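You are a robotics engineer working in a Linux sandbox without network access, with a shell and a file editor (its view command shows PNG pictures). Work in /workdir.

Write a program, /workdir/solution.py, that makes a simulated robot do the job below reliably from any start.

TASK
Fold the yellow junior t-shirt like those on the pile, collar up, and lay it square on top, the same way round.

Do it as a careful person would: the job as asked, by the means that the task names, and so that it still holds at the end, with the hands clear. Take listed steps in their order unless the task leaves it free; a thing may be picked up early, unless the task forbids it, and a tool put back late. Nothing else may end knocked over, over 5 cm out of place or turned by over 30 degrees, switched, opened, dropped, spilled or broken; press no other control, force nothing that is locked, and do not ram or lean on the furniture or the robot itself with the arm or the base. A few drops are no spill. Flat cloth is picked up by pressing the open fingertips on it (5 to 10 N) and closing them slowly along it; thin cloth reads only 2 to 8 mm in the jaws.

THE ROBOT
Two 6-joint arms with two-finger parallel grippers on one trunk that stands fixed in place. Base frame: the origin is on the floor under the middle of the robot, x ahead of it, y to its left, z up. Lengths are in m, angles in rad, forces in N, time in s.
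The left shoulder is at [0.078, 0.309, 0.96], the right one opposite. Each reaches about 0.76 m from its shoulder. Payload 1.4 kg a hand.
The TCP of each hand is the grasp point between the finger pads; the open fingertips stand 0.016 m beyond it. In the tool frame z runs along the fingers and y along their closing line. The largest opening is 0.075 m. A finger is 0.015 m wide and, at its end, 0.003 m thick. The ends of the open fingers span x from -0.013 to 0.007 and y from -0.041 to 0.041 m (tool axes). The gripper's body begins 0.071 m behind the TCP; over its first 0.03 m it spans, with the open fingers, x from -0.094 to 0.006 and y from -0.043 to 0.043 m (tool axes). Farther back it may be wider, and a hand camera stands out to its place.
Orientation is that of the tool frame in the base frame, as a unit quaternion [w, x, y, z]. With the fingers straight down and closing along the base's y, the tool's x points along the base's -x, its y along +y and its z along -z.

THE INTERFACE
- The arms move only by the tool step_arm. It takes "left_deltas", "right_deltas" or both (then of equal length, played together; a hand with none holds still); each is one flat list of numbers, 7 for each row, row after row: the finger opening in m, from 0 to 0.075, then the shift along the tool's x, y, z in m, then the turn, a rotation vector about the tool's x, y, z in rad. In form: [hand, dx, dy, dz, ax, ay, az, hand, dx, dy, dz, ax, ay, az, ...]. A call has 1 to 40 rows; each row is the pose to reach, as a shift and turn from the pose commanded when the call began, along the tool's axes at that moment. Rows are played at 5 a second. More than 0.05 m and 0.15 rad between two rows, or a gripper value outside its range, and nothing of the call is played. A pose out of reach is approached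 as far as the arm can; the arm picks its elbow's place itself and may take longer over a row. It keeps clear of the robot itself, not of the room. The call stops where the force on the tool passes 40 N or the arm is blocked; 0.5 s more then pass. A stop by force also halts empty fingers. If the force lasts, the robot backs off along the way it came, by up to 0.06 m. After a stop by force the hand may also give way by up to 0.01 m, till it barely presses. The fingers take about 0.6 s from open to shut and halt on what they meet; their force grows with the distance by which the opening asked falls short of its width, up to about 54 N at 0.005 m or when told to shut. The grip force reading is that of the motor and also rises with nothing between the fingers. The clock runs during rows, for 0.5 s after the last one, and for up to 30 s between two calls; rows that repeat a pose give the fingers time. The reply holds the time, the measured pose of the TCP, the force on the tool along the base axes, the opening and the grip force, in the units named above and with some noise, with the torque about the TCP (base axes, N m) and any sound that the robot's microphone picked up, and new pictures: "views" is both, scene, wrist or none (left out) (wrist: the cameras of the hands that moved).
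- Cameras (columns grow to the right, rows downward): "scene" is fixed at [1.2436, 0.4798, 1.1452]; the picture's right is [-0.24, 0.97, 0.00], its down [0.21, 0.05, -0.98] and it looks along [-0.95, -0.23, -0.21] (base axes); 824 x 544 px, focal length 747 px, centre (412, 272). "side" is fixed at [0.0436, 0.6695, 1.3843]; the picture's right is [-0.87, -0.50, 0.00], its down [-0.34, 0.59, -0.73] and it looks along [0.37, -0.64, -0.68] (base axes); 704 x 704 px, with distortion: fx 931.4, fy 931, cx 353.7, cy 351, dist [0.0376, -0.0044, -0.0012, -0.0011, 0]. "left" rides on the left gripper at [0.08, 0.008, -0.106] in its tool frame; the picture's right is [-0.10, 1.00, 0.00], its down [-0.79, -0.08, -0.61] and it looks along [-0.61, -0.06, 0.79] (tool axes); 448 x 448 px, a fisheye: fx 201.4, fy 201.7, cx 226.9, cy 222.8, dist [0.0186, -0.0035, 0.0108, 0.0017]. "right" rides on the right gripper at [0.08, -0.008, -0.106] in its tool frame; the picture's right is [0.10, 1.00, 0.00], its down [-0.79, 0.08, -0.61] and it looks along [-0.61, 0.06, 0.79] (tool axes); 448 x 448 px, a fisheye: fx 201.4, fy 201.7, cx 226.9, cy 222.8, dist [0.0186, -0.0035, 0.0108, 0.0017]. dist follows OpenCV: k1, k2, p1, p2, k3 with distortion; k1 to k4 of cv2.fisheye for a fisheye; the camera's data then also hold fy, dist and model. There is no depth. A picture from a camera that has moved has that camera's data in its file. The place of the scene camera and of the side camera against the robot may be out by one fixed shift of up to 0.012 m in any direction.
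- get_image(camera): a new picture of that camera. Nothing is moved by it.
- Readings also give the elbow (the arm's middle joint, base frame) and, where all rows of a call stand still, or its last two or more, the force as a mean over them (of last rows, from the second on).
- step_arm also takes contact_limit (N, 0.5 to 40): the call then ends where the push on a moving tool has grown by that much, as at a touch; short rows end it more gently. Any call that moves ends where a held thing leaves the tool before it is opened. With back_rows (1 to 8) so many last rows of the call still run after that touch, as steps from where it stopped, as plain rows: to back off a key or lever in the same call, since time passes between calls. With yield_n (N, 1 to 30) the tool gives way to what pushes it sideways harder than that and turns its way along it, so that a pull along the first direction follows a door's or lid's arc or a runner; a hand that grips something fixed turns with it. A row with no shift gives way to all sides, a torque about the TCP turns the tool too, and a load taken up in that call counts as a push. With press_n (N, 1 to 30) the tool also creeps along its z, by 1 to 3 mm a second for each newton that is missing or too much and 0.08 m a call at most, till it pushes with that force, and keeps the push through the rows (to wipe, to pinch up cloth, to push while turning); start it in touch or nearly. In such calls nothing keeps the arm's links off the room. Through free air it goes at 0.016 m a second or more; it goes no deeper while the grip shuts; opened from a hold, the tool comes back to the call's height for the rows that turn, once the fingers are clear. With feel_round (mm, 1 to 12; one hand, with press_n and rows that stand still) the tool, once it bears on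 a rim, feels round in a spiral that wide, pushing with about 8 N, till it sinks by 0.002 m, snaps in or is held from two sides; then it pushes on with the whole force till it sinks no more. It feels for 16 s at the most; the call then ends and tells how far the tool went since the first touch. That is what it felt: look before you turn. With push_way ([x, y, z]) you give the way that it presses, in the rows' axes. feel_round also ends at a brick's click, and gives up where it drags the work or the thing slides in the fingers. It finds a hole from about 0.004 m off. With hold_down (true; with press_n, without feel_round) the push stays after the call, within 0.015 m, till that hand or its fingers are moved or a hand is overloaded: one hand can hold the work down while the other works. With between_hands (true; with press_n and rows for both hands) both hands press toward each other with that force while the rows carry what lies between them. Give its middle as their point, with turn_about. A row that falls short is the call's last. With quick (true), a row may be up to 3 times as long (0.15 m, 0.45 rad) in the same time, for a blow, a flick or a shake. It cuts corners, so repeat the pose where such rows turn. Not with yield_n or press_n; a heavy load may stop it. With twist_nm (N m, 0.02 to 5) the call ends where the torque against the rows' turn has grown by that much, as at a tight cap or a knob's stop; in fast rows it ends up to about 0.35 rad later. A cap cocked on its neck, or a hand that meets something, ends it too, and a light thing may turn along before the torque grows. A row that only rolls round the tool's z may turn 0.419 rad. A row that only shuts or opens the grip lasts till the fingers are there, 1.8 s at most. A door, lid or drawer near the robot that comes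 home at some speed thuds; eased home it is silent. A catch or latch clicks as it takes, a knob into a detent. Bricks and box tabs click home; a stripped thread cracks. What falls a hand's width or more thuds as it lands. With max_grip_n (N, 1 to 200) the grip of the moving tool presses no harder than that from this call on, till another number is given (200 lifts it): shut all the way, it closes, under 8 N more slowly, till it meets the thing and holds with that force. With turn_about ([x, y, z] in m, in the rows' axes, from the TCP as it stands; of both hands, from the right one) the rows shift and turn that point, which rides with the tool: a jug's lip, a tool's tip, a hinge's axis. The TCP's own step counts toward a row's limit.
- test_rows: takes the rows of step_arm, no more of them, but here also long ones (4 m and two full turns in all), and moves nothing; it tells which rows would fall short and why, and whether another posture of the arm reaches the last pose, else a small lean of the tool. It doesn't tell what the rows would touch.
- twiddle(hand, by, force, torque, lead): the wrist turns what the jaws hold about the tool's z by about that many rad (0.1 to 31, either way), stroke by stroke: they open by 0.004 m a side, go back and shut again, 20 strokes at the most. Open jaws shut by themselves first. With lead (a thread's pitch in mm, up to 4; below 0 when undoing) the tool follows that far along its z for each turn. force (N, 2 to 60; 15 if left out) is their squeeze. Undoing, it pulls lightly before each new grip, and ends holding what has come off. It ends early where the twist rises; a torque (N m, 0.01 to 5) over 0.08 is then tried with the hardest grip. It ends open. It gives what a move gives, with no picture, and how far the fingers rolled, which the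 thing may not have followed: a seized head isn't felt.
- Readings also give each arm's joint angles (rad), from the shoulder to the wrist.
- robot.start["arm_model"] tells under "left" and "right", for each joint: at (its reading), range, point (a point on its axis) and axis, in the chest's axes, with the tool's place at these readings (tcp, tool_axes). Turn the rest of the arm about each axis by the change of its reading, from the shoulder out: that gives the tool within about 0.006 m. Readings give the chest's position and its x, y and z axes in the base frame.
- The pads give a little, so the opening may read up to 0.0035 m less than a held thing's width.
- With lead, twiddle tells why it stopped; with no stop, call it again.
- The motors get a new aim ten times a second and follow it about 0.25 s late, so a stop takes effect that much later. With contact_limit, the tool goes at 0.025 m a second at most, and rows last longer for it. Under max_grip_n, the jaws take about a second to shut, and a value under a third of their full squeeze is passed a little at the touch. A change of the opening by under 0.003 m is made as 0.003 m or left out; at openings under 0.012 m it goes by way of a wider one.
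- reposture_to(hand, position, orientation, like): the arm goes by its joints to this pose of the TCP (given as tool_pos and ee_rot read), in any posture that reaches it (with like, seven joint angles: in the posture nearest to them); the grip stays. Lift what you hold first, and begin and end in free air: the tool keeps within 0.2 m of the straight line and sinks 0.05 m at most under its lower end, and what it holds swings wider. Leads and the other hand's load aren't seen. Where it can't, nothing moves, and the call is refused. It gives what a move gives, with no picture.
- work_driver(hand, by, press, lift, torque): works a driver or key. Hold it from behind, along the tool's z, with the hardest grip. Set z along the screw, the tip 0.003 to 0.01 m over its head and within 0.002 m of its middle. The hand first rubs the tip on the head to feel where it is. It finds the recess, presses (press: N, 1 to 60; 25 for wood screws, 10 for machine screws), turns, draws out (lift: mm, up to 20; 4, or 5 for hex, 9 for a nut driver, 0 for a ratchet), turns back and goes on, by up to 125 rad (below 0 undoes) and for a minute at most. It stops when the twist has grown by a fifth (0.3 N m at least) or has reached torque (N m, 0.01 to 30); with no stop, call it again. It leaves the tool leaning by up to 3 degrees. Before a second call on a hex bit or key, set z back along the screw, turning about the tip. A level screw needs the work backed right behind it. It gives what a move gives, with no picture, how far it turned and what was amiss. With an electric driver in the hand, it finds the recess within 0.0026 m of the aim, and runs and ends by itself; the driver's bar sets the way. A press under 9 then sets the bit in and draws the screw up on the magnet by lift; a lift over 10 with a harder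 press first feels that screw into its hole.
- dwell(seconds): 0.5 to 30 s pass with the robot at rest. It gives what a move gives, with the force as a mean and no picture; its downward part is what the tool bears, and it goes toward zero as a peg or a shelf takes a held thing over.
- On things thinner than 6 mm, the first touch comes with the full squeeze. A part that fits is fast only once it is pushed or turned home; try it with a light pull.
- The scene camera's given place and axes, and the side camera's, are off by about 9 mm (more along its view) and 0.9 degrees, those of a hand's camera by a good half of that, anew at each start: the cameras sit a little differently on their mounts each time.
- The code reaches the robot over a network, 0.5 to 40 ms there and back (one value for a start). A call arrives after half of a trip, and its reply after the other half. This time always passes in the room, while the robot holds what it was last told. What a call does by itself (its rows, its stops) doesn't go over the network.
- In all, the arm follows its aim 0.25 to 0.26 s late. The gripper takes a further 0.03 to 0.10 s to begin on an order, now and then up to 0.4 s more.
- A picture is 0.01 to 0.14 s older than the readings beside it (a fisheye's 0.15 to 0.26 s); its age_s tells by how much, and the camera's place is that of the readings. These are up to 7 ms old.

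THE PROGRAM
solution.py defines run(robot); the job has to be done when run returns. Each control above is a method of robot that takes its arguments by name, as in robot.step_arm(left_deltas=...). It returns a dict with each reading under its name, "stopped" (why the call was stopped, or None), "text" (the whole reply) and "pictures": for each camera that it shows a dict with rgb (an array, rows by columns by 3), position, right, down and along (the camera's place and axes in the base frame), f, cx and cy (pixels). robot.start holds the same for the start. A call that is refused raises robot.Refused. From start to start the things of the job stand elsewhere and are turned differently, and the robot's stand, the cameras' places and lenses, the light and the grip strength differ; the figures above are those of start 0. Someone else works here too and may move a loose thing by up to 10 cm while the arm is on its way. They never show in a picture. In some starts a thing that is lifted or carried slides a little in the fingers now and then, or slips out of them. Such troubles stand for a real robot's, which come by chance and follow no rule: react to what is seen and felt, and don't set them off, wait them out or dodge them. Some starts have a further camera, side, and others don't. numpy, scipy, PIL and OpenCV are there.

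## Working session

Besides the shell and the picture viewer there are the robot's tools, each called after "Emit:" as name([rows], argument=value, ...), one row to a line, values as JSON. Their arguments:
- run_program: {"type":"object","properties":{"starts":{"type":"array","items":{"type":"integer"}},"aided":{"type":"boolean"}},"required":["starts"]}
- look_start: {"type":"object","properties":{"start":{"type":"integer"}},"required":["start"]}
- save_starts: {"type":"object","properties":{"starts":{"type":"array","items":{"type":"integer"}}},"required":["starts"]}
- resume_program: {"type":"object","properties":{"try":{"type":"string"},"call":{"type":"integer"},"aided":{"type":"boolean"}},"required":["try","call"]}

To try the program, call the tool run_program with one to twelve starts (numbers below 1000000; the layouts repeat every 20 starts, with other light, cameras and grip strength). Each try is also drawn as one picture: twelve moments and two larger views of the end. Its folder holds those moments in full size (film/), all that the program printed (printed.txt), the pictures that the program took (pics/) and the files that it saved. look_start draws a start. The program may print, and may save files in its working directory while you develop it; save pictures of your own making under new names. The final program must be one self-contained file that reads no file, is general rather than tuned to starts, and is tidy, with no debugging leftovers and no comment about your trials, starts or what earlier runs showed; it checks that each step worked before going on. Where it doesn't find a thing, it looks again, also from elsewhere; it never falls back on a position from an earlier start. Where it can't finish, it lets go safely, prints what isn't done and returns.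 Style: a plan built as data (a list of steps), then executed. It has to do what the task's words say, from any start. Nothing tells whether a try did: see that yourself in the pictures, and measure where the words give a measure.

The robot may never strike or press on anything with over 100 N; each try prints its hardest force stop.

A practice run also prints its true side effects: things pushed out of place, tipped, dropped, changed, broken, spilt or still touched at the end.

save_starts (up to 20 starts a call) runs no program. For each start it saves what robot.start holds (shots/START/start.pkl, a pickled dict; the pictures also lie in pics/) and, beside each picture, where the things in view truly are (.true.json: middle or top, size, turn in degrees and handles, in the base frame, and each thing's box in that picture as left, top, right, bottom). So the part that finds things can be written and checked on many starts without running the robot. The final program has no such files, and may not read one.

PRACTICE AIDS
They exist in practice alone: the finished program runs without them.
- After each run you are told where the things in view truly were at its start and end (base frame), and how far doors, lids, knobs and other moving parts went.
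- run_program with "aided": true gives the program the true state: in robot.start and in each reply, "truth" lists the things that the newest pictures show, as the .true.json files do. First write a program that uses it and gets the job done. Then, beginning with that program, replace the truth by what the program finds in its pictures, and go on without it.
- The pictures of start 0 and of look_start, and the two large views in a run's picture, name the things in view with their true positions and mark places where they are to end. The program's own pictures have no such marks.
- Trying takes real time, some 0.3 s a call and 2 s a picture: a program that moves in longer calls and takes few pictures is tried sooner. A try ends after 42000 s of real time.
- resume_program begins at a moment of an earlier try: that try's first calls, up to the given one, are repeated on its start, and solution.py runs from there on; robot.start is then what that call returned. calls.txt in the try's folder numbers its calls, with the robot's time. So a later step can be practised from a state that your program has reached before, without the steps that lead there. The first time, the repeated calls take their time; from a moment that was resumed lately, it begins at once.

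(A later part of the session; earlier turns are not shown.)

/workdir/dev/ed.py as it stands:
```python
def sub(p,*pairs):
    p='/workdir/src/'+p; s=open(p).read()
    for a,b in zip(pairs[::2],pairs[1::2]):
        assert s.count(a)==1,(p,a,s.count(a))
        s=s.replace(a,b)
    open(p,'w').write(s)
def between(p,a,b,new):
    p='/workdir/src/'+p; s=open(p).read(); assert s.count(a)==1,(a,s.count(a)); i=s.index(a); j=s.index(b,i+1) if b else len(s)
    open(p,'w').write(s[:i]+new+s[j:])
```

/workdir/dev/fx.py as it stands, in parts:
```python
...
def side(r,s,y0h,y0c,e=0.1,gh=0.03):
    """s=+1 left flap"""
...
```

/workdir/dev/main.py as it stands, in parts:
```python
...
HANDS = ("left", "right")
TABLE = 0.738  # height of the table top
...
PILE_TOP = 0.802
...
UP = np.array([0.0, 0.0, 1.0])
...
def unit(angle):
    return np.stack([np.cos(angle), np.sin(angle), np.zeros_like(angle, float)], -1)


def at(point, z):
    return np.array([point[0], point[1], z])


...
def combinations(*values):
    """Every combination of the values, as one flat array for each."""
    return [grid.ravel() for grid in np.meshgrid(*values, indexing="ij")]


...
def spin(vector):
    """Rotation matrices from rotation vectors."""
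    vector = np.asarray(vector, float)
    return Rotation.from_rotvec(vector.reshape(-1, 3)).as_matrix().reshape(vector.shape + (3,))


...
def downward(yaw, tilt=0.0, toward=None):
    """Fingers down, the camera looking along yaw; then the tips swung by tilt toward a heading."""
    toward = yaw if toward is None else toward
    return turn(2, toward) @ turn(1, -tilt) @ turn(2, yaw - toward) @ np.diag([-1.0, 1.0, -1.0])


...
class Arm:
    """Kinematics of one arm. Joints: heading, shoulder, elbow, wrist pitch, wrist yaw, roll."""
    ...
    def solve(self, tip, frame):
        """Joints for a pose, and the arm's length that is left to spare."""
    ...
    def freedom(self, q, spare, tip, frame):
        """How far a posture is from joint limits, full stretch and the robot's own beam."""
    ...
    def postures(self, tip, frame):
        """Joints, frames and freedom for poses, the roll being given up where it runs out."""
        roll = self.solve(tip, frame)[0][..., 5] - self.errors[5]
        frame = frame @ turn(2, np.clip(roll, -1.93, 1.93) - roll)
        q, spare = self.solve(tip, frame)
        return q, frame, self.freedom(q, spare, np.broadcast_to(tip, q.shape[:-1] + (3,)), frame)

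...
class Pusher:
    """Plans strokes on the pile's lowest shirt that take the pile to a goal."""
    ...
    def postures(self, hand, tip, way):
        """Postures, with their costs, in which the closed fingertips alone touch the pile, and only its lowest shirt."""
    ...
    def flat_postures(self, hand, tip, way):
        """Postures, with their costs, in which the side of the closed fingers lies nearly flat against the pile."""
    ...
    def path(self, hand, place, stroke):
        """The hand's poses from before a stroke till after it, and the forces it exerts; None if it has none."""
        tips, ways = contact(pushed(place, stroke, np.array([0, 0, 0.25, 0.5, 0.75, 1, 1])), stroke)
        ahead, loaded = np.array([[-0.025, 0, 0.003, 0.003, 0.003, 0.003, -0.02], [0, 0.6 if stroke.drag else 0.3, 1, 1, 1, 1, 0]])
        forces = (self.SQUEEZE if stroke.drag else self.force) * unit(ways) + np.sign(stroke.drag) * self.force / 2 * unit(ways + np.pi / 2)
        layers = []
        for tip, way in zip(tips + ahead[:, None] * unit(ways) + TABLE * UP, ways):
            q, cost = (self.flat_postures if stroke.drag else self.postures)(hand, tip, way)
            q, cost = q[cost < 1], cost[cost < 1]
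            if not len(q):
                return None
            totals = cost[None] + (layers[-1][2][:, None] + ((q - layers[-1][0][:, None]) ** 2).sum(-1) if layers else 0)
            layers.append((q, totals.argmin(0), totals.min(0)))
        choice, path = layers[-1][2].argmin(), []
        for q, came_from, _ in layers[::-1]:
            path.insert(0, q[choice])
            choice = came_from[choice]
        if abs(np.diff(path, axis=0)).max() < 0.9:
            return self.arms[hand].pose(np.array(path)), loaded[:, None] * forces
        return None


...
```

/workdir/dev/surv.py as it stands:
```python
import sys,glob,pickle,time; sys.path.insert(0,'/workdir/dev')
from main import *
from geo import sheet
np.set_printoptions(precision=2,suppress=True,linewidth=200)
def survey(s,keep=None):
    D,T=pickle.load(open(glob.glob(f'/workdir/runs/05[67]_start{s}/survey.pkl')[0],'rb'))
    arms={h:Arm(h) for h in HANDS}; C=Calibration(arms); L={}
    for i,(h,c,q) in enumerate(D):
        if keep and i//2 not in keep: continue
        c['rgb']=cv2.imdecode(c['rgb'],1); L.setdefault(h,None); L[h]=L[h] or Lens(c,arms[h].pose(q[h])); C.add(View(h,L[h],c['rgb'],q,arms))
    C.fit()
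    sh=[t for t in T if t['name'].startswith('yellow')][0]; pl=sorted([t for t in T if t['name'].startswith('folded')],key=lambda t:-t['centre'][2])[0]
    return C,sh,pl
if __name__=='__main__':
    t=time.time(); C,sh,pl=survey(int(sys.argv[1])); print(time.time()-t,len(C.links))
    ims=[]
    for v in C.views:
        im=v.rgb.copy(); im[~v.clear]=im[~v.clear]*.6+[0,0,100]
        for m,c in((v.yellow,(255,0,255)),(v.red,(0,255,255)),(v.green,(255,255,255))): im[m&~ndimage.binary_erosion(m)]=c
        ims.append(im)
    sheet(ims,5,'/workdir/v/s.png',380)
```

```bash
cd /workdir; sed -n 218,392p src/b_arm.py
```

```text
    def follow(self, paths, speed, hold=0, **options):
        """Play closely spaced joint paths at a steady pace."""
        pace = 1e-6
        for hand, q in paths.items():
            tip, frame = self.arms[hand].pose(q)
            shifts = np.linalg.norm(np.diff(tip - frame @ Arm.TIP, axis=0), axis=1)
            turns = np.linalg.norm(rotvec(frame[:-1], frame[1:]), axis=1)
            pace = np.maximum(pace, np.maximum(shifts / (speed / 5), turns / 0.13))
        clock = np.r_[0, np.cumsum(pace)]
        count = int(np.ceil(clock[-1]))
        times = np.arange(1, count + hold + 1) / count * clock[-1]
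        self.play({hand: np.column_stack([np.interp(times, clock, joint) for joint in q.T])
                   for hand, q in paths.items()}, **options)

    def options(self, hand, pose, level, before=None):
        """Postures that lean away from a pose, with the cost of each."""
        arm = self.arms[hand]
        heading = bearing(pose.tip - arm.base)
        leans = self.LEANS @ [unit(heading - np.pi / 2), unit(heading)]
        q, frame, freedom = arm.postures(pose.tip, spin(leans) @ pose.frame)
        lowest = pose.tip[2] + (frame[:, 2] @ Arm.CORNERS.T).min(-1)
        fault = 40 * np.maximum(0, 0.1 - freedom) + 150 * np.maximum(0, TABLE + 0.025 - lowest)
        cost = self.LEANS ** 2 @ [1, 1.5] + level * frame[:, 2, 1] ** 2 + fault
        if before is not None:
            cost = cost + 0.3 * ((q - before) ** 2).sum(-1)
        return q, cost

    def pick(self, options):
        """The cheapest of the hands' postures that keep the arms apart, and their cost."""
        best = []
        for hand in HANDS:
            q, cost = options.get(hand, (self.aimed(hand)[None], np.zeros(1)))
            order = np.argsort(cost)[:60]
            best.append((q[order], cost[order]))
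        for count in (1, 12, 60):
            left, right = (self.arms[hand].balls(q[:count]) for hand, (q, _) in zip(HANDS, best))
            tight = np.maximum(0, self.GAP - gap(left[:, None], right[None]))
            if not tight.all():
                break
        total = best[0][1][:count, None] + best[1][1][None, :count] + 150 * tight
        picks = np.unravel_index(total.argmin(), total.shape)
        return {hand: q[i] for hand, (q, _), i in zip(HANDS, best, picks) if hand in options}, total.min()

    def choose(self, poses, level=0.0, before=None):
        """Joints as near to the poses as reach and room allow, and their cost."""
        return self.pick({hand: self.options(hand, pose, level, before and before[hand])
                          for hand, pose in poses.items()})

    def carry(self, waypoints, speed=0.15, exact=False, **options):
        """Move the fingertips along straight lines through waypoints, each a pose for each hand."""
        last = {hand: self.pose(hand) for hand in waypoints[0]}
        chosen = [{hand: self.aimed(hand) for hand in last}]
        for goal in waypoints:
            shifts = {hand: goal[hand].tip - last[hand].tip for hand in last}
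            turns = {hand: rotvec(last[hand].frame, goal[hand].frame) for hand in last}
            count = int(max(length(shifts[hand]) / 0.03 + length(turns[hand]) / 0.25 for hand in last)) + 1
            for share in np.arange(1, count + 1) / count:
                poses = {hand: Pose(tip + share * shifts[hand], frame @ spin(share * turns[hand]))
                         for hand, (tip, frame) in last.items()}
                chosen.append(self.choose(poses, before=chosen[-1])[0])
            last = goal
        paths = {hand: np.array([q[hand] for q in chosen]) for hand in last}
        self.follow({hand: q + exact * self.arms[hand].trailing(q) for hand, q in paths.items()}, speed, **options)

    def sweep(self, paths, speed):
        """Move fingertips exactly along straight lines, making up for friction and for the forces they exert."""
        def densely(first, rest):
            rows = np.vstack([first, rest])
            return np.vstack([first, *(np.linspace(a, b, 9)[1:] for a, b in zip(rows, rows[1:]))])

        rows = {}
        for hand, (poses, forces) in paths.items():
            arm, start = self.arms[hand], self.reached(hand)
            tips = densely(arm.pose(start).tip, poses.tip)
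            q = arm.solve(tips, arm.pose(densely(start, arm.solve(*poses)[0])).frame)[0]
            aims = arm.pressing(q, densely(np.zeros(3), forces)) + arm.trailing(q)
            rows[hand] = np.vstack([self.aimed(hand), aims[1:]])
        self.follow(rows, speed)

    def sink(self, hand):
        """Lower a hand in small steps till it stands on the table; gives the height read there."""
        for step in range(7):
            before, (tip, frame) = self.height(hand), self.pose(hand)
            self.play({hand: [self.arms[hand].solve(tip - 0.006 * UP, frame)[0]]})
            self.log('    sink %.4f' % (before - self.height(hand)))  # DEV
            if step and before - self.height(hand) < 0.003 and before < TABLE + 0.02:
                break
        return self.height(hand)

    def push(self, paths):
        """Feel for the table with each hand, then go through its poses and forces, just clear of the table."""
        self.jaws.update(dict.fromkeys(paths, 0.002))
        self.hover({hand: select(poses, 0) for hand, (poses, _) in paths.items()}, park=True)
        raised = {}
        for hand, (poses, forces) in paths.items():
            tip, frame = select(poses, [0, 0])
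            self.sweep({hand: (Pose(tip + np.outer([0.05, 0.013], UP), frame), np.zeros((2, 3)))}, 0.08)
            level = self.sink(hand) - tip[0, 2]
            self.log('    level %.4f' % level)  # DEV
            raised[hand] = Pose(poses.tip + (0.0055 + (level if -0.008 < level < 0.016 else 0)) * UP, poses.frame), forces
        self.sweep(raised, 0.06)
        self.log('    end', [round(self.height(hand) - p.tip[-1, 2] + .0055, 4) for hand, (p, _) in raised.items()])  # DEV
        self.rise(paths)

    def shift(self, shifts, speed=0.15, **options):
        """Move hands by a vector each, without turning them."""
        poses = {hand: self.pose(hand) for hand in shifts}
        self.carry([{hand: Pose(tip + shifts[hand], frame) for hand, (tip, frame) in poses.items()}],
                   speed, **options)

    def glide(self, joints, **options):
        """Go through free air by the joints, on a route that keeps the arms apart and off the work."""
        start = {hand: self.aimed(hand) for hand in HANDS}
        goal = {**start, **joints}
        parked = {hand: arm.parked for hand, arm in self.arms.items()}
        detours = [[], [{**start, "left": goal["left"]}], [{**start, "right": goal["right"]}],
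                   [{**start, "left": parked["left"]}, {**goal, "left": parked["left"]}],
                   [{**start, "right": parked["right"]}, {**goal, "right": parked["right"]}], [parked]]
        routes = []
        for detour in detours:
            stops = [start, *detour, goal]
            paths = {hand: np.vstack([np.linspace(a[hand], b[hand], 30) for a, b in zip(stops, stops[1:])])
                     for hand in HANDS}
            routes.append((self.hazard(paths), len(routes), paths))
            if routes[-1][0] < 0.002:
                break
        paths = min(routes)[2]
        self.follow({hand: q for hand, q in paths.items() if hand in joints or np.ptp(q, axis=0).any()},
                    0.22, **options)

    def hazard(self, paths):
        """By how much a route comes too near the other arm, the robot's beam or the work."""
        def worse(values, enough):
            return max(0, min(enough, values[0], values[-1]) - values.min())

        total = worse(gap(*(self.arms[hand].balls(paths[hand]) for hand in HANDS)), self.GAP)
        for hand, q in paths.items():
            tip, frame = self.arms[hand].pose(q)
            total += worse(tip[:, 2], TRAVEL - 0.03) + worse(self.arms[hand].freedom(q, 1, tip, frame), 0.05)
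        return total

    def hover(self, spots, park=False):
        """Go to above these poses; the other hand may be sent out of the way."""
        options = {hand: (arm.parked[None], np.zeros(1)) for hand, arm in self.arms.items() if park}
        for hand, (tip, frame) in spots.items():
            options[hand] = self.options(hand, Pose(at(tip, max(TRAVEL - 0.01, tip[2] + 0.05)), frame), 0)
        self.glide(self.pick(options)[0])

    def rise(self, hands):
        self.shift({hand: max(0.02, TRAVEL - self.pose(hand).tip[2]) * UP for hand in hands}, 0.12)

    def touch(self, spots):
        """Lower the fingertips till they meet what lies at these poses; gives how they trailed in the air."""
        self.carry([{hand: Pose(tip + 0.03 * UP, frame) for hand, (tip, frame) in spots.items()}], 0.12, hold=1)
        lags = {hand: self.lag(hand) for hand in spots}
        free = dict(spots)
        for height in np.arange(0.002, -0.035, -0.008):
            self.follow({hand: np.array([self.aimed(hand), self.arms[hand].solve(tip - lags[hand] + height * UP, frame)[0]])
                         for hand, (tip, frame) in free.items()}, 0.06)
            free = {hand: spot for hand, spot in free.items() if (self.lag(hand) - lags[hand])[2] < 0.004}
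            if not free:
                return lags
        raise Setback("the fingertips met nothing")

    def levelled(self, spots, pile):
        """Poses near these, clear of the pile, in which both fingertips of each hand are on one level, and their cost."""
        options, twists = {}, rad([0, -20, 20, -40, 40])
        for hand, (tip, frame) in spots.items():
            q, costs = zip(*(self.options(hand, Pose(tip, turn(2, twist) @ frame), 12) for twist in twists))
            q, costs = np.concatenate(q), (costs + 1.5 * twists[:, None] ** 2).ravel()
            frames = self.arms[hand].pose(q).frame
            overhang = frames[..., 2] @ frame[:, 0]  # the fingers' wide backs would catch cloth
            corners = tip + Arm.CORNERS @ frames.transpose(0, 2, 1)
            bump = np.minimum(pile.depth(corners) + 0.04, PILE_TOP + 0.035 - corners[..., 2]).max(1)
```

```bash
cd /workdir; cat src/f_site.py src/g_job.py src/h_plan.py
```

```text
# ---------------------------------------------------------------- where the shirt is laid

# A way of laying down what hangs from both hands, which stand abreast, from a place on that level;
# the last two fields give the area covered: its ends, and half its width at each.
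Laying = namedtuple("Laying", "width lean level path extent half_widths")
# A stop on its path. Distance ahead, height and the fingers' forward tilt are for both hands, or for the left and the right.
Stop = namedtuple("Stop", "ahead height tilt aside", defaults=(0, 0))

BY_SLEEVES = Laying(0.42, 10, TABLE, [(-0.04, 0.44, 0), (-0.08, 0.34, 0), (0.19, 0.07, 0), (0.23, 0.035, 0)], (0, 0.3), (0.2, 0.2))
BY_HEM = Laying(0.31, 10, TABLE, [(0.25, 0.47, 0), (0.4, 0.44, 0), (0.38, 0.38, 0), (0.03, 0.05, 0), (0, 0.02, 0)],
                (0, 0.4), (0.22, 0.22))
IN_HALF = Laying(0.28, 10, TABLE, [(0.12, 0.3), (0.175, 0.26), (0.145, 0.205), (0.1, 0.168), (0, 0.135, 10),
                                   (-0.085, 0.045, 20), (-0.11, 0.02, 22)], (-0.155, 0.14), (0.18, 0.24))
BY_SIDE = Laying(0.148, 23, TABLE, [(-0.09, 0.05, 0), (-0.02, 0.2, 0), (0.02, 0.36, 0)], None, None)
ON_PILE = Laying(0.157, 22, PILE_TOP, [
    (-0.05, 0.33, 45, 0.005), (-0.05, (0.29, 0.26), 45, 0.01), ((-0.01, -0.02), (0.25, 0.218), 50, 0.015),
    ((0.06, 0.07), (0.205, 0.192), 50, 0.015), ((0.114, 0.162), (0.162, 0.172), 50, 0.015),
    ((0.082, 0.105), 0.135, 50, 0.01), (0.03, 0.1, 52), (-0.03, 0.07, 55), (-0.07, 0.035, 55)], None, None)


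def waypoints(laying, place):
    path = []
    for stop in (Stop(*entry) for entry in laying.path):
        path.append({})
        for hand, ahead, height, tilt in zip(HANDS, *(np.broadcast_to(value, 2) for value in stop[:3])):
            middle = at(place.middle, laying.level) + turn(2, place.heading) @ [ahead, stop.aside, height]
            path[-1][hand] = abreast(middle, place.heading, laying.width, rad(laying.lean), rad(tilt))[hand]
    return path


def crosswise(place):
    """The same place, facing the shirt's right side."""
    return Place(place.middle, place.heading - np.pi / 2)


def side_grip(place):
    """The hands on the left fold line of the shirt folded in half."""
    return abreast(at(place.middle + FOLD_LINE * unit(place.heading + np.pi / 2), TABLE), place.heading - np.pi / 2,
                   0.14, rad(25))


def strain(motion, path, grip=None):
    """How hard it is for the arms to go along a path and to pinch with given poses."""
    costs = np.array([motion.choose(poses)[1] for poses in path])
    total = 0.04 * costs.sum() + np.maximum(0, costs - 3.2).sum() + costs[-1]
    if grip:
        joints, cost = motion.choose(grip, level=12)
        twists = [motion.arms[hand].pose(q).frame[:, 1] @ grip[hand].frame[:, 0] for hand, q in joints.items()]
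        total += 2 * cost + 6 * np.square(twists).sum()
    return total


def places(xs, ys, headings):
    x, y, heading = combinations(xs, ys, rad(headings))
    return Place(np.column_stack([x, y, 0 * x]), heading)


def overlap(laying, sites, pile):
    """How far the area covered at each site reaches into the pile's room."""
    local = (pile_points(pile) - sites.middle[:, None]) @ turn(2, sites.heading)
    inside = np.minimum(np.minimum(local[..., 0] - laying.extent[0], laying.extent[1] - local[..., 0]),
                        np.interp(local[..., 0], laying.extent, laying.half_widths) - abs(local[..., 1]))
    return np.maximum(0, inside.max(1) + 0.02)


def clear_of(pile, laying, site):
    """The site, moved ahead as far as the pile's true place calls for."""
    sites = Place(site.middle + np.outer(np.arange(0, 0.061, 0.01), unit(site.heading)), np.full(7, site.heading))
    return select(sites, overlap(laying, sites, pile).argmin())


def cheapest(costs, further):
    """The index whose cost, with its further cost, is the least."""
    best = np.inf, None
    for i in np.argsort(costs):
        if costs[i] < best[0]:
            best = min(best, (costs[i] + further(i), i))
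    return best[1]


def spreading_site(motion, table, piles, laying, borne, grip):
    """Where the shirt's near end is best laid: it needs the table from so far ahead, and is taken up so far ahead."""
    sites = places(np.arange(0.28, 0.56, 0.03), np.arange(-0.2, 0.33, 0.04), np.arange(-15, 61, 15))
    costs = 30 * np.maximum(0, -table.depth(rectangle(sites, borne, grip + 0.15, 0.19)).min(1))
    costs += sum(40 * overlap(laying, sites, pile) for pile in piles)
    costs += 3 * abs(sites.middle[:, 0] + grip - 0.36) + 4 * (sites.middle[:, 1] - 0.08) ** 2 + 0.6 * sites.heading ** 2

    def effort(i):
        site = select(sites, i)
        path = waypoints(laying, site)
        return strain(motion, [path[1], path[-1]],
                      abreast(at(site.middle + grip * unit(site.heading), TABLE), site.heading, 0.28, rad(10)))

    return select(sites, cheapest(costs, effort))


def folding_sites(motion, table, pushers):
    """Places for the shirt folded in half and for the pile beside it, where both arms work best."""
    halves = places(np.arange(0.44, 0.59, 0.035), np.arange(-0.08, 0.19, 0.03), [35, 45, 55])
    overhang = np.maximum(0, -table.depth(rectangle(halves, -0.1, 0.2, 0.14)).min(1))
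    half_costs = 30 * overhang
    for i in np.nonzero(overhang < 0.04)[0]:
        site = select(halves, i)
        half_costs[i] += strain(motion, [waypoints(IN_HALF, site)[k] for k in (1, -1)], side_grip(site))
    half_costs[overhang >= 0.04] = np.inf
    piles = places(np.arange(0.37, 0.62, 0.03), np.arange(-0.36, 0.37, 0.02), [50, 60, 70, 80, 90])
    pile_costs = np.mean([pusher.remaining(piles) for pusher in pushers], 0) + 2 * (piles.middle[:, 1] > 0)
    pile_costs[table.depth(piles.middle) < 0.09] = np.inf
    pairs = np.array([half_costs + 40 * overlap(IN_HALF, halves, pile) for pile in map(Place._make, zip(*piles))])
    pile_costs += pairs.min(1)
    best = np.inf, None
    for i in np.argsort(pile_costs):
        if pile_costs[i] < best[0]:
            middle, heading = crosswise(select(piles, i))
            path = waypoints(ON_PILE, Place(middle + turn(2, heading) @ [0.006, -0.013, 0], heading))  # with reach to spare
            best = min(best, (pile_costs[i] + strain(motion, [path[k] for k in (0, 4, -1)]), i))
    return select(halves, pairs[best[1]].argmin()), select(piles, best[1])
# ---------------------------------------------------------------- the job

# Where the right hand looks round at first (the left mirrors it): fingertip, yaw, tilt, way of the tilt.
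SURVEY = [((0.42, -0.14, 0.97), 0, 0, 0), ((0.50, -0.26, 0.98), 95, 15, 0), ((0.56, -0.24, 1.08), 15, 50, 15),
          ((0.60, -0.20, 0.95), -60, 35, 10), ((0.33, -0.20, 0.93), 50, 20, 100), ((0.42, -0.36, 0.97), -105, 0, 0),
          ((0.42, -0.42, 0.99), -15, 20, -105)]


# How cloth is pinched (lean of the fingers, their opening) and drawn taut (step in width, pull on the hands).
Hold = namedtuple("Hold", "lean jaws stride tension")
SLEEVES, HEM, SIDES = Hold(36, 0.05, 0.05, 0.028), Hold(10, 0.035, 0.03, 0.02), Hold(10, 0.032, 0.02, 0.018)
ANY_CLOTH, FOUR_LAYERS = 0.0009, 0.005  # the least that the shut jaws read
ONE_EDGE = 0.0055  # and the most


class Job:
    log = hook = staticmethod(lambda *a: None)  # DEV

    def __init__(self, robot):
        self.motion = Motion(robot)
        self.arms = self.motion.arms
        self.lenses = {hand: Lens(robot.start["pictures"][hand], self.arms[hand].pose(self.motion.reading(hand)))
                       for hand in HANDS}
        self.calibration = Calibration(self.arms)
        self.table = self.shirt = None  # outlines
        self.middle, self.heading = None, 0.0  # where the loose shirt lies
        self.pile = self.home = None  # where the pile is, and where it belongs
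        self.half_site = self.pile_site = None  # where the shirt is folded in half, and the pile waits for it
        self.way_back = None  # plans the pushes that take the pile home
        self.top_print = None  # once the shirt is on the pile: the pile's place as seen from the shirt's
        self.failures = 0  # how often the present step has failed

    # ---- looking

    def photograph(self, joints, hands=None):
        """Go to these joints and take a picture with each of the hands."""
        self.motion.jaws.update(dict.fromkeys(joints, Lens.JAWS))
        self.motion.glide(joints, hold=2, views="wrist")
        readings = {hand: self.motion.reading(hand) for hand in HANDS}
        views = [View(hand, self.lenses[hand], self.motion.reply["pictures"][hand]["rgb"], readings, self.arms)
                 for hand in hands or joints]
        self.calibration.place(views)
        for view in views:
            self.calibration.add(view)
        return views

    def look(self, points, spots):
        """Look at points from above a spot for each hand; a hand with none keeps out of the way."""
        options = {hand: self.lenses[hand].vantages(arm, points, spots[hand]) if hand in spots
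                   else (arm.parked[None], np.zeros(1)) for hand, arm in self.arms.items()}
        return self.photograph(self.motion.pick(options)[0], spots)

    def nearer_hand(self, point):
        return min(HANDS, key=lambda hand: length(point - self.arms[hand].base))

    def tie(self, sights, z):
        for part in (1, 2):
            self.calibration.tie([sight.view for sight in sights], [sight[part] for sight in sights], z)
        self.calibration.fit()

    def look_everywhere(self):
        views = []
        for tip, yaw, tilt, toward in SURVEY:
            poses = {hand: Pose(np.array(tip) * [1, side, 1] + 0.03 * self.failures * UP,
                                downward(rad(side * yaw + 10 * self.failures), rad(tilt), rad(side * toward)))
                     for hand, side in zip(HANDS, (-1, 1))}
            views += self.photograph(self.motion.choose(poses)[0])
        self.calibration.fit()
        return views

    def survey(self):
        """Look all round: find the arms' errors, the pile, the table and the loose shirt."""
        views = self.look_everywhere()
        sights = agreeing(prints(views, PRINT_LEVEL, (0.4, 0), 1.0), PRINT_LEVEL)
        if not sights:
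            raise Setback("the pile is not in sight")
        self.tie(sights, PRINT_LEVEL)
        self.pile = place_of(sights, PRINT_LEVEL)
        self.table = find_table(views, self.pile.middle)
        self.middle = Shape(views, Plot(self.pile.middle, 0.7, 0.004), self.table, self.pile).middle
        self.find_pile(both=True)
        self.choose_sites()

    def choose_sites(self):
        self.way_back = Pusher(self.arms, self.table, self.pile, Pusher.LADEN)
        way_out = Pusher(self.arms, self.table, self.pile, Pusher.BARE, outward=True)
        self.half_site, self.pile_site = folding_sites(self.motion, self.table, [way_out, self.way_back])

    def look_round(self, reach):
        """Look at the loose shirt from four sides."""
        points = at(self.middle, TABLE) + np.vstack([reach * unit(np.arange(8) * np.pi / 4), np.zeros(3)])
        self.calibration.forget_shirts()
        views = []
        for way in rad([45, 135]):
            views += self.look(points, {"left": self.middle + 0.14 * unit(way), "right": self.middle - 0.14 * unit(way)})
        self.calibration.fit()
        return views

    def find_shirt(self, reach, z=None):
        """Find the loose shirt's outline; if its print shows on the level z, give the place that it tells."""
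        views = self.look_round(reach)
        sights = agreeing(prints(views, z, self.middle, 0.18), z) if z else []
        sights = [sight for sight in sights if length(at(sight.view.ground(sight.flag, z), 0) - self.pile.middle) > 0.12]
        if sights:
            self.tie(sights, z)
        try:
            self.shirt = Shape(views, Plot(self.middle, 0.4, 0.002), self.table, self.pile)
        except Setback:
            self.middle = Shape(self.look_everywhere(), Plot(self.middle, 0.8, 0.004), self.table, self.pile).middle
            raise
        self.middle = self.shirt.middle
        return self.shirt.squared(place_of(sights, z)) if sights else None

    # ---- the shirt

    def take(self, spots, jaws, least=ANY_CLOTH, most=np.inf):
        """Pinch the cloth at a spot for each hand; gives the poses taken."""
        spots, cost = self.motion.levelled(spots, Outline(pile_points(self.pile)))
        self.log('   take cost %.2f' % cost)
        if cost > 6:
            raise Setback("the hands cannot reach the shirt")
        self.motion.pinch(spots, jaws)
        self.log('   took', [self.motion.opening(hand) for hand in HANDS])
        if min(self.motion.opening(hand) for hand in spots) < least:
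            raise Setback("a hand got too little cloth")
        if max(self.motion.opening(hand) for hand in spots) > most:
            raise Setback("a hand got too much cloth")
        return spots

    def carry(self, path, **options):
        """Move the cloth that the hands hold."""
        try:
            self.motion.carry(path, **options)
        except Setback as setback:
            raise Crumpled(setback) from setback
        if min(self.motion.opening(hand) for hand in path[0]) < ANY_CLOTH:
            raise Crumpled("the cloth slipped out of a hand")

    def hang_and_lay(self, left, right, hold, laying, site):
        """Pinch the cloth at two spots, lift it, draw it taut by feel, and lay it down."""
        width = length(left - right)
        spots = abreast(at((left + right) / 2, TABLE), bearing(left - right) - np.pi / 2, width, rad(hold.lean))
        spots = self.take(spots, hold.jaws, most=ONE_EDGE + 0.001 * self.failures)
        path = [{hand: Pose(tip + height * UP, frame) for hand, (tip, frame) in spots.items()} for height in (0.02, 0.14)]
        while width < 0.56:
            self.carry(path + waypoints(laying._replace(width=width), site)[:1])
            excess = self.motion.tension() - hold.tension
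            self.log('   width %.3f tension %.3f' % (width, excess + hold.tension))
            if excess > -0.008:
                width -= np.clip(excess / 0.6, -0.02, 0.04)
                break
            path, width = [], width + hold.stride
        self.hook('hang')
        self.carry(waypoints(laying._replace(width=width), site))
        self.motion.let_go(HANDS)
        self.laid(laying, site)

    def laid(self, laying, site):
        self.middle, self.heading = site.middle + np.mean(laying.extent) * unit(site.heading), site.heading

    def open_site(self):
        return spreading_site(self.motion, self.table, [self.pile], BY_SLEEVES, -0.02, 0.02)

    def open_out(self):
        """Hang the shirt up by its sleeves, and lay it down with the hem toward the robot."""
        seen = self.find_shirt(0.12 if self.shirt is None else 0.2, TABLE + 0.008 if self.shirt else None)
        self.hook('heap')
        inset, cuff = (0.011, 0.005, 0.017, 0.023)[self.failures], self.shirt.cuff()
        if seen and self.shirt.area > 0.05:
            spots = [self.shirt.outermost(seen.heading + way) - 2 * inset * unit(seen.heading + way) for way in (1.4, -1.4)]
        else:
            corner, along, inward = cuff or (self.shirt.farthest(self.middle), 0, 0)
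            far = self.shirt.farthest(corner)
            way = (corner - far) / length(corner - far)
            spots = corner + (0.03 * along + 0.017 * inward if cuff else -inset * way), far + inset * way
        self.hang_and_lay(*sorted(spots, key=lambda spot: -spot[1]), SLEEVES, BY_SLEEVES, self.open_site())

    def spread(self):
        """Hang the shirt up by its hem, and lay it out flat with the collar away from the robot."""
        site = spreading_site(self.motion, self.table, [self.pile, self.pile_site], BY_HEM, 0.08, 0.19)
        self.find_shirt(0.18)
        self.hook('hem')
        left, right = self.shirt.end(self.heading)
        if length(left - right) < 0.2:
            raise Crumpled("the hem does not lie open")
        across = (left - right) / length(left - right)
        inward, inset = np.cross(across, UP), 0.02 + 0.006 * self.failures
        self.hang_and_lay(left + inset * (inward - across), right + inset * (inward + across), HEM, BY_HEM, site)

    def find_print(self, reach, z):
        seen = self.find_shirt(reach, z)
        self.hook('print')
        if not seen:
            raise Crumpled("the print does not show")
        return seen

    def fold_in_half(self):
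        """Lift the shirt by the line across its middle, and lay it down with the collar half on top."""
        middle, heading = seen = self.find_print(0.2, TABLE + 0.005)
        line = crosswise(Place(middle - 0.124 * unit(heading), heading))
        edges = np.array(self.shirt.span(line, 0.02))
        self.log('   flat', seen, edges, self.shirt.covers(seen, -0.26, 0.055, 0.135), self.shirt.area)
        if self.shirt.covers(seen, -0.26, 0.055, 0.135) < 0.98 - 0.02 * self.failures or np.ptp(edges) > 0.37:
            raise Crumpled("the shirt does not lie flat")
        self.hang_and_lay(*(line.middle + edge * unit(line.heading) for edge in edges + [0.022, -0.022]),
                          SIDES, IN_HALF, clear_of(self.pile, IN_HALF, self.half_site))

    def fold_onto_pile(self):
        """Lift the shirt by one fold line, so that this side falls behind, and lay it on the pile over the other."""
        self.find_pile(both=True)
        seen = self.find_print(0.17, TABLE + 0.015)
        back, front = self.shirt.span(seen, 0.08)
        self.log('   half', seen, back, front, self.shirt.span(seen, 0.2), self.shirt.covers(seen, back + 0.012, 0.05, 0.135))
        if not 0.195 < np.ptp(self.shirt.span(seen, 0.2)) < 0.26 or self.shirt.covers(seen, back + 0.012, 0.05, 0.135) < 0.96:
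            raise Crumpled("the shirt is not folded in half")
        edge = self.shirt.span(Place(seen.middle + FOLD_LINE * unit(seen.heading + np.pi / 2), seen.heading), 0.02)[0]
        grip = edge + 0.091 - 0.005 * self.failures
        self.log('   edge %.3f' % edge)
        held = Place(seen.middle + grip * unit(seen.heading), seen.heading)
        goal = Place(self.pile.middle + (grip - (front + back) / 2 + 0.014) * unit(self.pile.heading), self.pile.heading)
        path = waypoints(ON_PILE, crosswise(goal))
        self.take(side_grip(held), 0.074, FOUR_LAYERS - 0.0004 * self.failures)
        self.carry(waypoints(BY_SIDE, crosswise(held)) + path[:1])
        self.hook('hang')
        self.carry(path[1:], speed=0.11, exact=True)
        self.motion.let_go(HANDS, 0.025)
        self.middle, self.top_print = self.pile.middle, (np.zeros(3), 0.0)

    def inspect(self):
        """Look how the folded shirt lies on the pile; gives the spots where it stands up."""
        z, views = PILE_TOP + 0.025, self.look_round(0.15)
        sights = agreeing(prints(views, z, self.middle, 0.1), z)
        self.hook('laid')
        if not sights:
            raise Setback("the print does not show")
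        seen = place_of(sights, z)
        self.top_print = (self.pile.middle - seen.middle) @ turn(2, seen.heading), wrap(self.pile.heading - seen.heading)
        self.log('   top print', self.top_print)
        return bulges(views, self.pile)

    def pat_down(self):
        """Pat the folded shirt till it lies even."""
        for _ in range(2):
            spots = self.inspect()
            self.log('   bulges', [np.round((spot - self.pile.middle) @ turn(2, self.pile.heading) * 1000)[:2] for spot in spots])
            if not spots:
                return
            for spot in spots[:5]:
                self.motion.pat(at(spot, PILE_TOP + 0.004), Outline(pile_points(self.pile)))
        self.inspect()

    def free_hands(self):
        """Lay down what the hands still hold, let go and rise."""
        shut = [hand for hand in HANDS if self.motion.jaws[hand] == 0]
        holding = [hand for hand in shut if self.motion.opening(hand) >= ANY_CLOTH]
        if any(self.motion.height(hand) > TABLE + 0.11 for hand in holding):
            site, width = self.open_site(), length(self.motion.pose("left").tip - self.motion.pose("right").tip)
            self.motion.rise(HANDS)
            self.motion.carry(waypoints(BY_SLEEVES._replace(width=width), site))
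            self.laid(BY_SLEEVES, site)
        if shut:
            self.motion.let_go(shut)
        self.motion.rise(HANDS)

    # ---- the pile

    def find_pile(self, both=False):
        """Look where the pile has got to, from further sides if need be."""
        z = PRINT_LEVEL if self.top_print is None else PILE_TOP + 0.02
        middle, hand = self.pile.middle, self.nearer_hand(self.pile.middle)
        points = rectangle(self.pile, -0.09, 0.04, 0.07) + z * UP
        self.calibration.forget_shirts()
        for aside in ([0, 0, 0], [0.1, -0.08, 0], [-0.1, -0.08, 0], [0, 0.12, 0]):
            views = self.look(points, {hand: middle + aside})
            if both:
                views += self.look(points, {other(hand): middle + aside})
            sights = agreeing(prints(views, z, middle, 0.16), z)
            if sights:
                if len(sights) > 1 and self.top_print is None:
                    self.tie(sights, z)
                seen = place_of(sights, z)
                offset, swing = self.top_print or (np.zeros(3), 0)
                self.pile = Place(seen.middle + turn(2, seen.heading) @ offset, seen.heading + swing)
                return
        raise Setback("the pile is not in sight")

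    def push_pile(self, pusher):
        """Push the pile, stroke by stroke, till no stroke takes it nearer to its goal."""
        if self.failures:
            self.find_pile()
        for _ in range(18):
            best = pusher.next_stroke(self.pile)
            if not best:
                break
            stroke, paths = best
            pusher.failed.append(contact(self.pile, stroke)[0])
            self.motion.push(paths)
            pusher.failed.pop()
            self.pile = pushed(self.pile, stroke)
            self.log('   stroke', '+'.join(paths), stroke, self.pile)
            self.find_pile()
            self.hook('pushed')
        away, askew = misplacement(self.pile, pusher.goal)
        if away > 0.045 or askew > rad(25):
            raise Setback("the pile is not where it should be")

    def fetch_pile(self):
        """Slide the pile to where both hands can lay the shirt on it."""
        if self.home is None:
            before = self.pile
            self.find_pile()
            self.home = self.pile
            if misplacement(before, self.home)[0] > 0.015:
                self.choose_sites()
        self.find_shirt(0.2)
        self.push_pile(Pusher(self.arms, self.table, self.pile_site, Pusher.BARE, Outline(flat(self.shirt.rim[::25]))))

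    def return_pile(self):
        if self.home:
            self.push_pile(self.way_back)
# ---------------------------------------------------------------- the plan

Step = namedtuple("Step", "name action tries")
PLAN = [
    Step("find the pile and the loose shirt", Job.survey, 3),
    Step("open the shirt out", Job.open_out, 4),
    Step("spread the shirt flat", Job.spread, 4),
    Step("slide the pile to where both hands reach it", Job.fetch_pile, 3),
    Step("fold the shirt in half", Job.fold_in_half, 4),
    Step("fold its sides under and lay it on the pile", Job.fold_onto_pile, 4),
    Step("pat the folded shirt even", Job.pat_down, 2),
    Step("slide the pile back to its place", Job.return_pile, 3),
]
ANEW, TIDY_UP = 1, len(PLAN) - 1  # the steps to go on with when the shirt is crumpled, and when a step is given up


def run(robot):
    job = Job(robot)
    execute(job)  # DEV


def execute(job, number=0):  # DEV
    robot = job.motion.robot  # DEV
    failures, undone = dict.fromkeys(PLAN, 0), []
    number = 0
    while number < len(PLAN):
        step = PLAN[number]
        job.failures = failures[step]
        job.log('>>', step.action.__name__)
        try:
            step.action(job)
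            number += 1
        except (Setback, robot.Refused) as setback:
            print(f"Could not {step.name}: {setback}")
            job.log('>> SETBACK', repr(setback))
            job.hook('setback')
            failures[step] += 1
            if failures[step] == step.tries:
                undone += PLAN[number:max(TIDY_UP, number + 1)]
                number = max(TIDY_UP, number + 1)
            elif isinstance(setback, Crumpled):
                number = ANEW
            try:
                job.free_hands()
            except (Setback, robot.Refused) as trouble:
                print(f"Could not lay the shirt down: {trouble}")
    print("Not done: " + "; ".join(step.name for step in undone) if undone else "The shirt lies folded on the pile.")
```

```bash
cd /workdir/dev; cat t_plan.py; cat st.py; cat devrun.py; cat ed.py; cat build.py
```

```text
from surv import *
class M(Motion):
    def __init__(s,arms): s.arms=arms; s.aim={h:arms[h].parked for h in HANDS}
P=lambda p:'(%.2f %.2f %d)'%(*p.middle[:2],np.degrees(p.heading))
import os
def get(s):
    f=f'/tmp/tab{s}.pkl'
    if not os.path.exists(f):
        C,sh,pl=survey(s); pile=Place(at(pl['centre'],0),rad(pl['yaw']+90)); pickle.dump((C.arms,find_table(C.views,pile.middle),pile,sh),open(f,'wb'))
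    return pickle.load(open(f,'rb'))
def sim(pu,p):
    L=[]
    for k in range(14):
        r=pu.next_stroke(p)
        if r is None: break
        st,ps=r; L.append('%s%d:%.2f'%(''.join(h[0] for h in ps),st.face,st.distance+st.drag)); p=pushed(p,st)
    d,an=misplacement(p,pu.goal); return f'{" ".join(L)} left {d:.3f} {np.degrees(an):.0f}',p
if __name__=='__main__':
  for s in map(int,sys.argv[1:]):
    arms,T,pile,sh=get(s); m=M(arms)
    t=time.time(); pu=Pusher(arms,T,pile,Pusher.LADEN); po=Pusher(arms,T,pile,Pusher.BARE,outward=True); t0=time.time()-t; t=time.time(); A,B=folding_sites(m,T,[po,pu]); c=[float(q.remaining(Place(B.middle[None],B.heading[None]))[0]) for q in(po,pu)]; t=time.time()-t
    S1=spreading_site(m,T,[pile],BY_SLEEVES,-.02,.02); S2=spreading_site(m,T,[pile,B],BY_HEM,.08,.19)
    print(f'{s} pile {P(pile)} S1 {P(S1)} S2 {P(S2)} A {P(A)} B {P(B)} cost {c[0]:.2f} {c[1]:.2f} {t0:.0f}+{t:.0f}s')
    o,p=sim(Pusher(arms,T,B,Pusher.BARE),pile); print('    out',o,'| back',sim(pu,p)[0],flush=True)
#!/usr/bin/env python3
"""st.py RUN n [starts]: first n strokes, compact"""
import sys,re,glob
for d in sorted(glob.glob(f'/workdir/runs/{int(sys.argv[1]):03d}_start*')):
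    if sys.argv[3:] and d.split('start')[1] not in sys.argv[3:]: continue
    o=''
    for l in open(d+'/log.txt'):
        if not re.match(r' +(stroke|level|off|pile) |site|Setback',l): continue
        if 'stroke' in l:
            m=re.search(r'stroke (\S+) .*?face=.*?\((\d)\).*?\(([-\d.e]+)\).*?\(([-\d.e]+)\).*?\(([-\d.e]+)\)',l); l='%s%s %d %d'%(''.join(w[0] for w in m[1].split('+')),m[2],float(m[3])*1e3,(float(m[4])+float(m[5]))*1e3)
        elif 'level' in l: l='z%d'%round(float(l.split()[1])*1e3)
        elif 'true' in l: l=re.sub(r'0\.','',l.split('true')[1].strip())+'\n'
        else: l=re.sub(r"[ ']",'',l.strip())
        o+=l+' '
    print('==',d[14:],'\n'.join(o.split('\n')[:int(sys.argv[2])]))
"""dev only: checkpoints and logging around the job"""
import sys,os,glob,pickle,copyreg,time,traceback; sys.path.insert(0,'/workdir/dev')
import main
from main import *
from spy import Spy,log
np.set_printoptions(precision=3,suppress=True,linewidth=200)
def P(p): return '(%.3f %.3f %.0f)'%(*p.middle[:2],np.degrees(wrap(p.heading)))
def truth(job):
    T=job.motion.robot.truth or []
    sh=[t for t in T if t['name'].startswith('yellow')]; pl=sorted([t for t in T if t['name'].startswith('folded')],key=lambda t:-t['centre'][2])
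    return (sh[0] if sh else None),(Place(at(pl[0]['centre'],0),rad(pl[0]['yaw']+90)) if pl else None)
class Pk(pickle.Pickler):
    def __init__(s,f,keep): super().__init__(f); s.keep=keep
    def reducer_override(s,o):
        if isinstance(o,Spy): return (type(None),())
        if isinstance(o,View) and not any(o is k for k in s.keep): return (copyreg._reconstructor,(View,object,None),{k:v for k,v in o.__dict__.items() if k not in('rgb','clear','yellow','red','green')})
        return NotImplemented
def key(r): return '%.1f_%.3f_%.3f'%(r['clock'],r['left_tool_pos'][0],r['right_tool_pos'][1])
def save(job,tag,extra=None,keep=8):
    r=job.motion.reply; job.motion.reply={k:v for k,v in r.items() if k!='pictures'}
    with open(f'ck_{tag}_{key(r)}.pkl','wb') as f: Pk(f,job.calibration.views[-keep:]).dump((job,extra,job.motion.robot.n,job.motion.robot.truth))
    job.motion.reply=r; log(f'== CK {tag} call {job.motion.robot.n} t={r["clock"]}')
def start(robot):
    spy=Spy(robot)
    if robot.start['clock']==0: return Job(spy),None
    s=os.getcwd().split('_start')[1]; c=[]
    for f in glob.glob(f'/workdir/runs/*_start{s}/ck_*.pkl'):
        t,x,y=map(float,f[:-4].split('_')[-3:]); c.append((abs(t-robot.start['clock'])*.002+abs(x-robot.start['left_tool_pos'][0])+abs(y-robot.start['right_tool_pos'][1]),-os.path.getmtime(f),f))
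    d,_,f=min(c); job,extra,spy.n,_=pickle.load(open(f,'rb')); log('resumed',f,d)
    job.motion.robot=spy; job.motion.reply=robot.start
    return job,extra
def load(run,tag):
    f=sorted(glob.glob(f'/workdir/runs/{run}/ck_{tag}_*.pkl'),key=os.path.getmtime)[-1]; job,extra,n,T=pickle.load(open(f,'rb'))
    class R: truth=T
    for a in job.arms.values():
        if len(a.errors)==18: a.errors=np.r_[a.errors,0,0,0]; a.nominal_base=a.__dict__.pop('base')
    job.motion.robot=R; return job,extra
def L(job): return [(*t['centre'][:2],(t['yaw']+270)%360-180) for t in sorted([t for t in job.motion.robot.truth if t['name'].startswith('folded')],key=lambda t:-t['centre'][2])]
def layers(job): return ' '.join('(%.3f %.3f %.0f)'%l for l in L(job))

def brief(job):
    sh,_=truth(job)
    return 'open %.2f hem %s sleeves %s neck %s'%(sh['lies_open'],*[np.array(sh['own_corners'])[k:k+2].tolist() for k in(0,2)],sh['neck'])+' corners %s top %s'%(sh['corners'],sh['top_z']) if sh else '-'
def hook(job,tag):
    if tag=='hang': job.motion.robot.get_image(camera='scene')
    elif tag=='setback': job.motion.robot.get_image(camera='scene'); return
    elif tag=='pushed': log('  pile',P(job.pile),'true',layers(job)); return
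    else: log('  truth',brief(job),'pile',P(job.pile),layers(job))
    job.count=getattr(job,'count',0)+1; save(job,tag+(str(job.count) if tag=='hang' else ''),keep=4)
Job.log=Motion.log=staticmethod(log); Job.hook=hook

def steps(job,*names):
    try:
        for n in names: log('>>',n); getattr(job,n)()
        log('>> done')
    except Exception as e:
        log('>> FAILED',repr(e),traceback.format_exc()[-600:])
    import resource; log('mem',resource.getrusage(0).ru_maxrss//1024,'cpu',round(time.process_time()))
def number(): return int(os.getcwd().split('_start')[1].split('_')[0])

def go(job,first=0):
    job.__dict__.setdefault('failures',0)
    try: execute(job,first); log('>> done')
    except Exception as e: log('>> CRASH',repr(e),traceback.format_exc()[-900:])
    log('  final',brief(job),layers(job))

def snap(m):
    for c in HANDS: m.robot.get_image(camera=c)
def closeups():
    take,lg=Job.take,Motion.let_go
    def take2(s,*a,**k): take(s,*a,**k); snap(s.motion)
    def let_go(m,hands,*a): snap(m); lg(m,hands,*a); snap(m)
    Job.take=take2; Motion.let_go=let_go

def lay(job,path,film=False,speed=.11,width=.16,lean=20,**kw):
    """from the 'hang' checkpoint of the last fold"""
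    m=job.motion; mid=(m.pose('left').tip+m.pose('right').tip)/2; u=unit(job.pile.heading)
    goal=Place(job.pile.middle+((mid-job.pile.middle)@u)*u,job.pile.heading)
    W=[waypoints(Laying(width,lean,PILE_TOP,[p[:3]],(0,0),0),crosswise(Place(goal.middle+(p[3] if len(p)>3 else 0)*u,goal.heading)))[0] for p in path]
    for part in ([[w] for w in W] if film else [W]):
        job.carry(part,speed=speed,exact=True,**kw)
        if film:
            m.robot.get_image(camera='scene')
            log('   at',*[np.round((m.arms[h].pose(m.reached(h)).tip-at(job.pile.middle,PILE_TOP))@turn(2,job.pile.heading-np.pi/2),3) for h in HANDS],*[np.round(np.degrees(np.arcsin(m.pose(h).frame[:,2]@unit(job.pile.heading-np.pi/2)))) for h in HANDS])
    m.let_go(HANDS,.025); job.middle,job.top_print=job.pile.middle,(np.zeros(3),0.); job.inspect()
def runno(): return int(os.path.basename(os.getcwd()).split('_')[0])
def sub(p,*pairs):
    p='/workdir/src/'+p; s=open(p).read()
    for a,b in zip(pairs[::2],pairs[1::2]):
        assert s.count(a)==1,(p,a,s.count(a))
        s=s.replace(a,b)
    open(p,'w').write(s)
def between(p,a,b,new):
    p='/workdir/src/'+p; s=open(p).read(); assert s.count(a)==1,(a,s.count(a)); i=s.index(a); j=s.index(b,i+1) if b else len(s)
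    open(p,'w').write(s[:i]+new+s[j:])
"""join src/*.py into dev/main.py (with dev hooks) and dev/final.py (without)"""
import glob,re
s='\n\n'.join(open(f).read() for f in sorted(glob.glob('/workdir/src/*.py')))
open('/workdir/dev/main.py','w').write(s.replace("    number = 0\n    while number","    while number"))
s=s.replace('  # DEV\n\n\ndef execute','  # DEV\ndef execute')
s=''.join(l for l in s.splitlines(True) if not re.search(r'# DEV|(self|job)\.(log|hook)\(',l))
s=re.sub(r'(class \w+:\n)\n',r'\1',s)
open('/workdir/dev/final.py','w').write(s)
```

```bash
cd /workdir/dev; cat > /tmp/e1.py <<'EOF'
from ed import *
between('e_push.py','    def flat_postures','    def path(','''    def flat_postures(self, hand, tip, way):
        """Postures, with their costs, in which the closed fingers lie nearly flat against the pile."""
        arm = self.arms[hand]
        along, roll, lean = combinations(rad([-90, 90]), np.linspace(1, 0, 5), rad(np.arange(-10, 51, 5)))
        frames = spin(-self.FLAT * unit(way + np.pi / 2)) @ downward(way + roll * along, lean, way + along)
        ends, body = (points @ frames.transpose(0, 2, 1) for points in (self.FINGERTIPS, self.HAND))
        lowest = ends[..., 2].min(1)
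        tips = tip - np.outer((ends @ unit(way)).max(1), unit(way)) - np.outer(lowest, UP)
        q, spare = arm.solve(tips, frames)
        heights = body[..., 2] - lowest[:, None]
        clearance = np.minimum(np.where(self.HAND[:, 2] < -0.07, np.maximum(TABLE + heights - self.top - 0.01, -body @ unit(way)), 1),
                               heights - 0.008 + 0.1 * self.HAND[:, 2]).min(1)
        return q, 40 * np.maximum(0, 0.08 - arm.freedom(q, spare, tips, frames)) + 300 * np.maximum(0, -clearance) + 0.5 * lean ** 2

''')
EOF
python3 /tmp/e1.py; python3 build.py; cat > t_clasp.py <<'EOF'
from main import *
arms={h:Arm(h) for h in HANDS}
p=Pusher.__new__(Pusher); p.arms=arms
for top in (PILE_TOP+.003,PILE_TOP+.04):
  p.top=top
  for hand,sg in (('right',1),):
    out=[]
    for ang in range(0,181,15):
        ok=[]
        for r in np.arange(.2,.76,.005):
            tip=at(arms[hand].base+r*unit(0.2*sg),TABLE); q,c=p.flat_postures(hand,tip,0.2*sg+sg*rad(ang))
            if c.min()<.7: ok.append(r)
        out.append('%d:%.3f-%.3f'%(ang,min(ok),max(ok)) if ok else '%d:-'%ang)
    print(hand,' '.join(out))
EOF
python3 t_clasp.py
```

```text
right 0:0.210-0.565 15:0.200-0.585 30:0.200-0.620 45:0.205-0.645 60:0.205-0.660 75:0.200-0.665 90:0.200-0.660 105:0.200-0.645 120:0.200-0.620 135:0.200-0.585 150:0.200-0.550 165:0.200-0.505 180:0.200-0.485
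right 0:0.210-0.565 15:0.200-0.585 30:0.200-0.620 45:0.205-0.645 60:0.205-0.660 75:0.200-0.665 90:0.200-0.660 105:0.200-0.645 120:0.200-0.620 135:0.200-0.585 150:0.200-0.550 165:0.200-0.505 180:0.200-0.485Traceback (most recent call last):
  File "/tmp/e1.py", line 1, in <module>
    from ed import *
ModuleNotFoundError: No module named 'ed'
```

```bash
cd /workdir/dev; PYTHONPATH=. python3 /tmp/e1.py; python3 build.py; python3 t_clasp.py
```

```text
right 0:0.200-0.565 15:0.200-0.580 30:0.200-0.585 45:0.200-0.615 60:0.200-0.640 75:0.200-0.655 90:0.200-0.660 105:0.200-0.655 120:0.200-0.640 135:0.200-0.615 150:0.200-0.540 165:0.200-0.515 180:0.200-0.500
right 0:- 15:- 30:- 45:- 60:- 75:- 90:- 105:- 120:- 135:- 150:- 165:- 180:-
```

```bash
cd /workdir/dev; cat > /tmp/e1.py <<'EOF'
from ed import *
between('e_push.py','    def flat_postures','    def path(','''    def flat_postures(self, hand, tip, way, side):
        """Postures, with their costs, in which the closed fingers lie nearly flat against the pile, the hand leaning to a side."""
        arm = self.arms[hand]
        roll, lean = combinations(np.linspace(1, 0, 7), rad(np.arange(0, 51, 4)))
        along = -np.sign(side) * np.pi / 2
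        frames = spin(-self.FLAT * unit(way + np.pi / 2)) @ downward(way + roll * along, lean, way + along)
        ends, body = (points @ frames.transpose(0, 2, 1) for points in (self.FINGERTIPS, self.HAND))
        lowest = ends[..., 2].min(1)
        tips = tip - np.outer((ends @ unit(way)).max(1), unit(way)) - np.outer(lowest, UP)
        q, spare = arm.solve(tips, frames)
        clearance = (body[..., 2] - lowest[:, None] - 0.008 + 0.1 * self.HAND[:, 2]).min(1)
        return q, 40 * np.maximum(0, 0.08 - arm.freedom(q, spare, tips, frames)) + 300 * np.maximum(0, -clearance) + 0.5 * lean ** 2

''')
sub('e_push.py',"q, cost = (self.flat_postures if stroke.drag else self.postures)(hand, tip, way)",
"q, cost = self.flat_postures(hand, tip, way, stroke.side) if stroke.drag else self.postures(hand, tip, way)")
EOF
PYTHONPATH=. python3 /tmp/e1.py; python3 build.py
cat > t_clasp.py <<'EOF'
from main import *
arms={h:Arm(h) for h in HANDS}
p=Pusher.__new__(Pusher); p.arms=arms
for fl in (8,13):
  p.FLAT=rad(fl)
  for hand,sg in (('right',1),):
    out=[]
    for ang in range(0,181,15):
        ok=[]
        for r in np.arange(.2,.76,.005):
            tip=at(arms[hand].base+r*unit(0.2*sg),TABLE); q,c=p.flat_postures(hand,tip,0.2*sg+sg*rad(ang),1)
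            if c.min()<.7: ok.append(r)
        out.append('%d:%.3f-%.3f'%(ang,min(ok),max(ok)) if ok else '%d:-'%ang)
    print(hand,' '.join(out))
EOF
python3 t_clasp.py
```

```text
right 0:0.200-0.565 15:0.200-0.585 30:0.215-0.625 45:0.200-0.655 60:0.200-0.675 75:0.200-0.700 90:0.200-0.715 105:0.200-0.710 120:0.200-0.695 135:0.200-0.655 150:0.200-0.585 165:0.200-0.530 180:0.200-0.495
right 0:0.215-0.590 15:0.210-0.605 30:0.225-0.645 45:0.205-0.670 60:0.200-0.685 75:0.200-0.705 90:0.200-0.715 105:0.200-0.710 120:0.200-0.685 135:0.200-0.645 150:0.200-0.565 165:0.200-0.505 180:0.200-0.470
```

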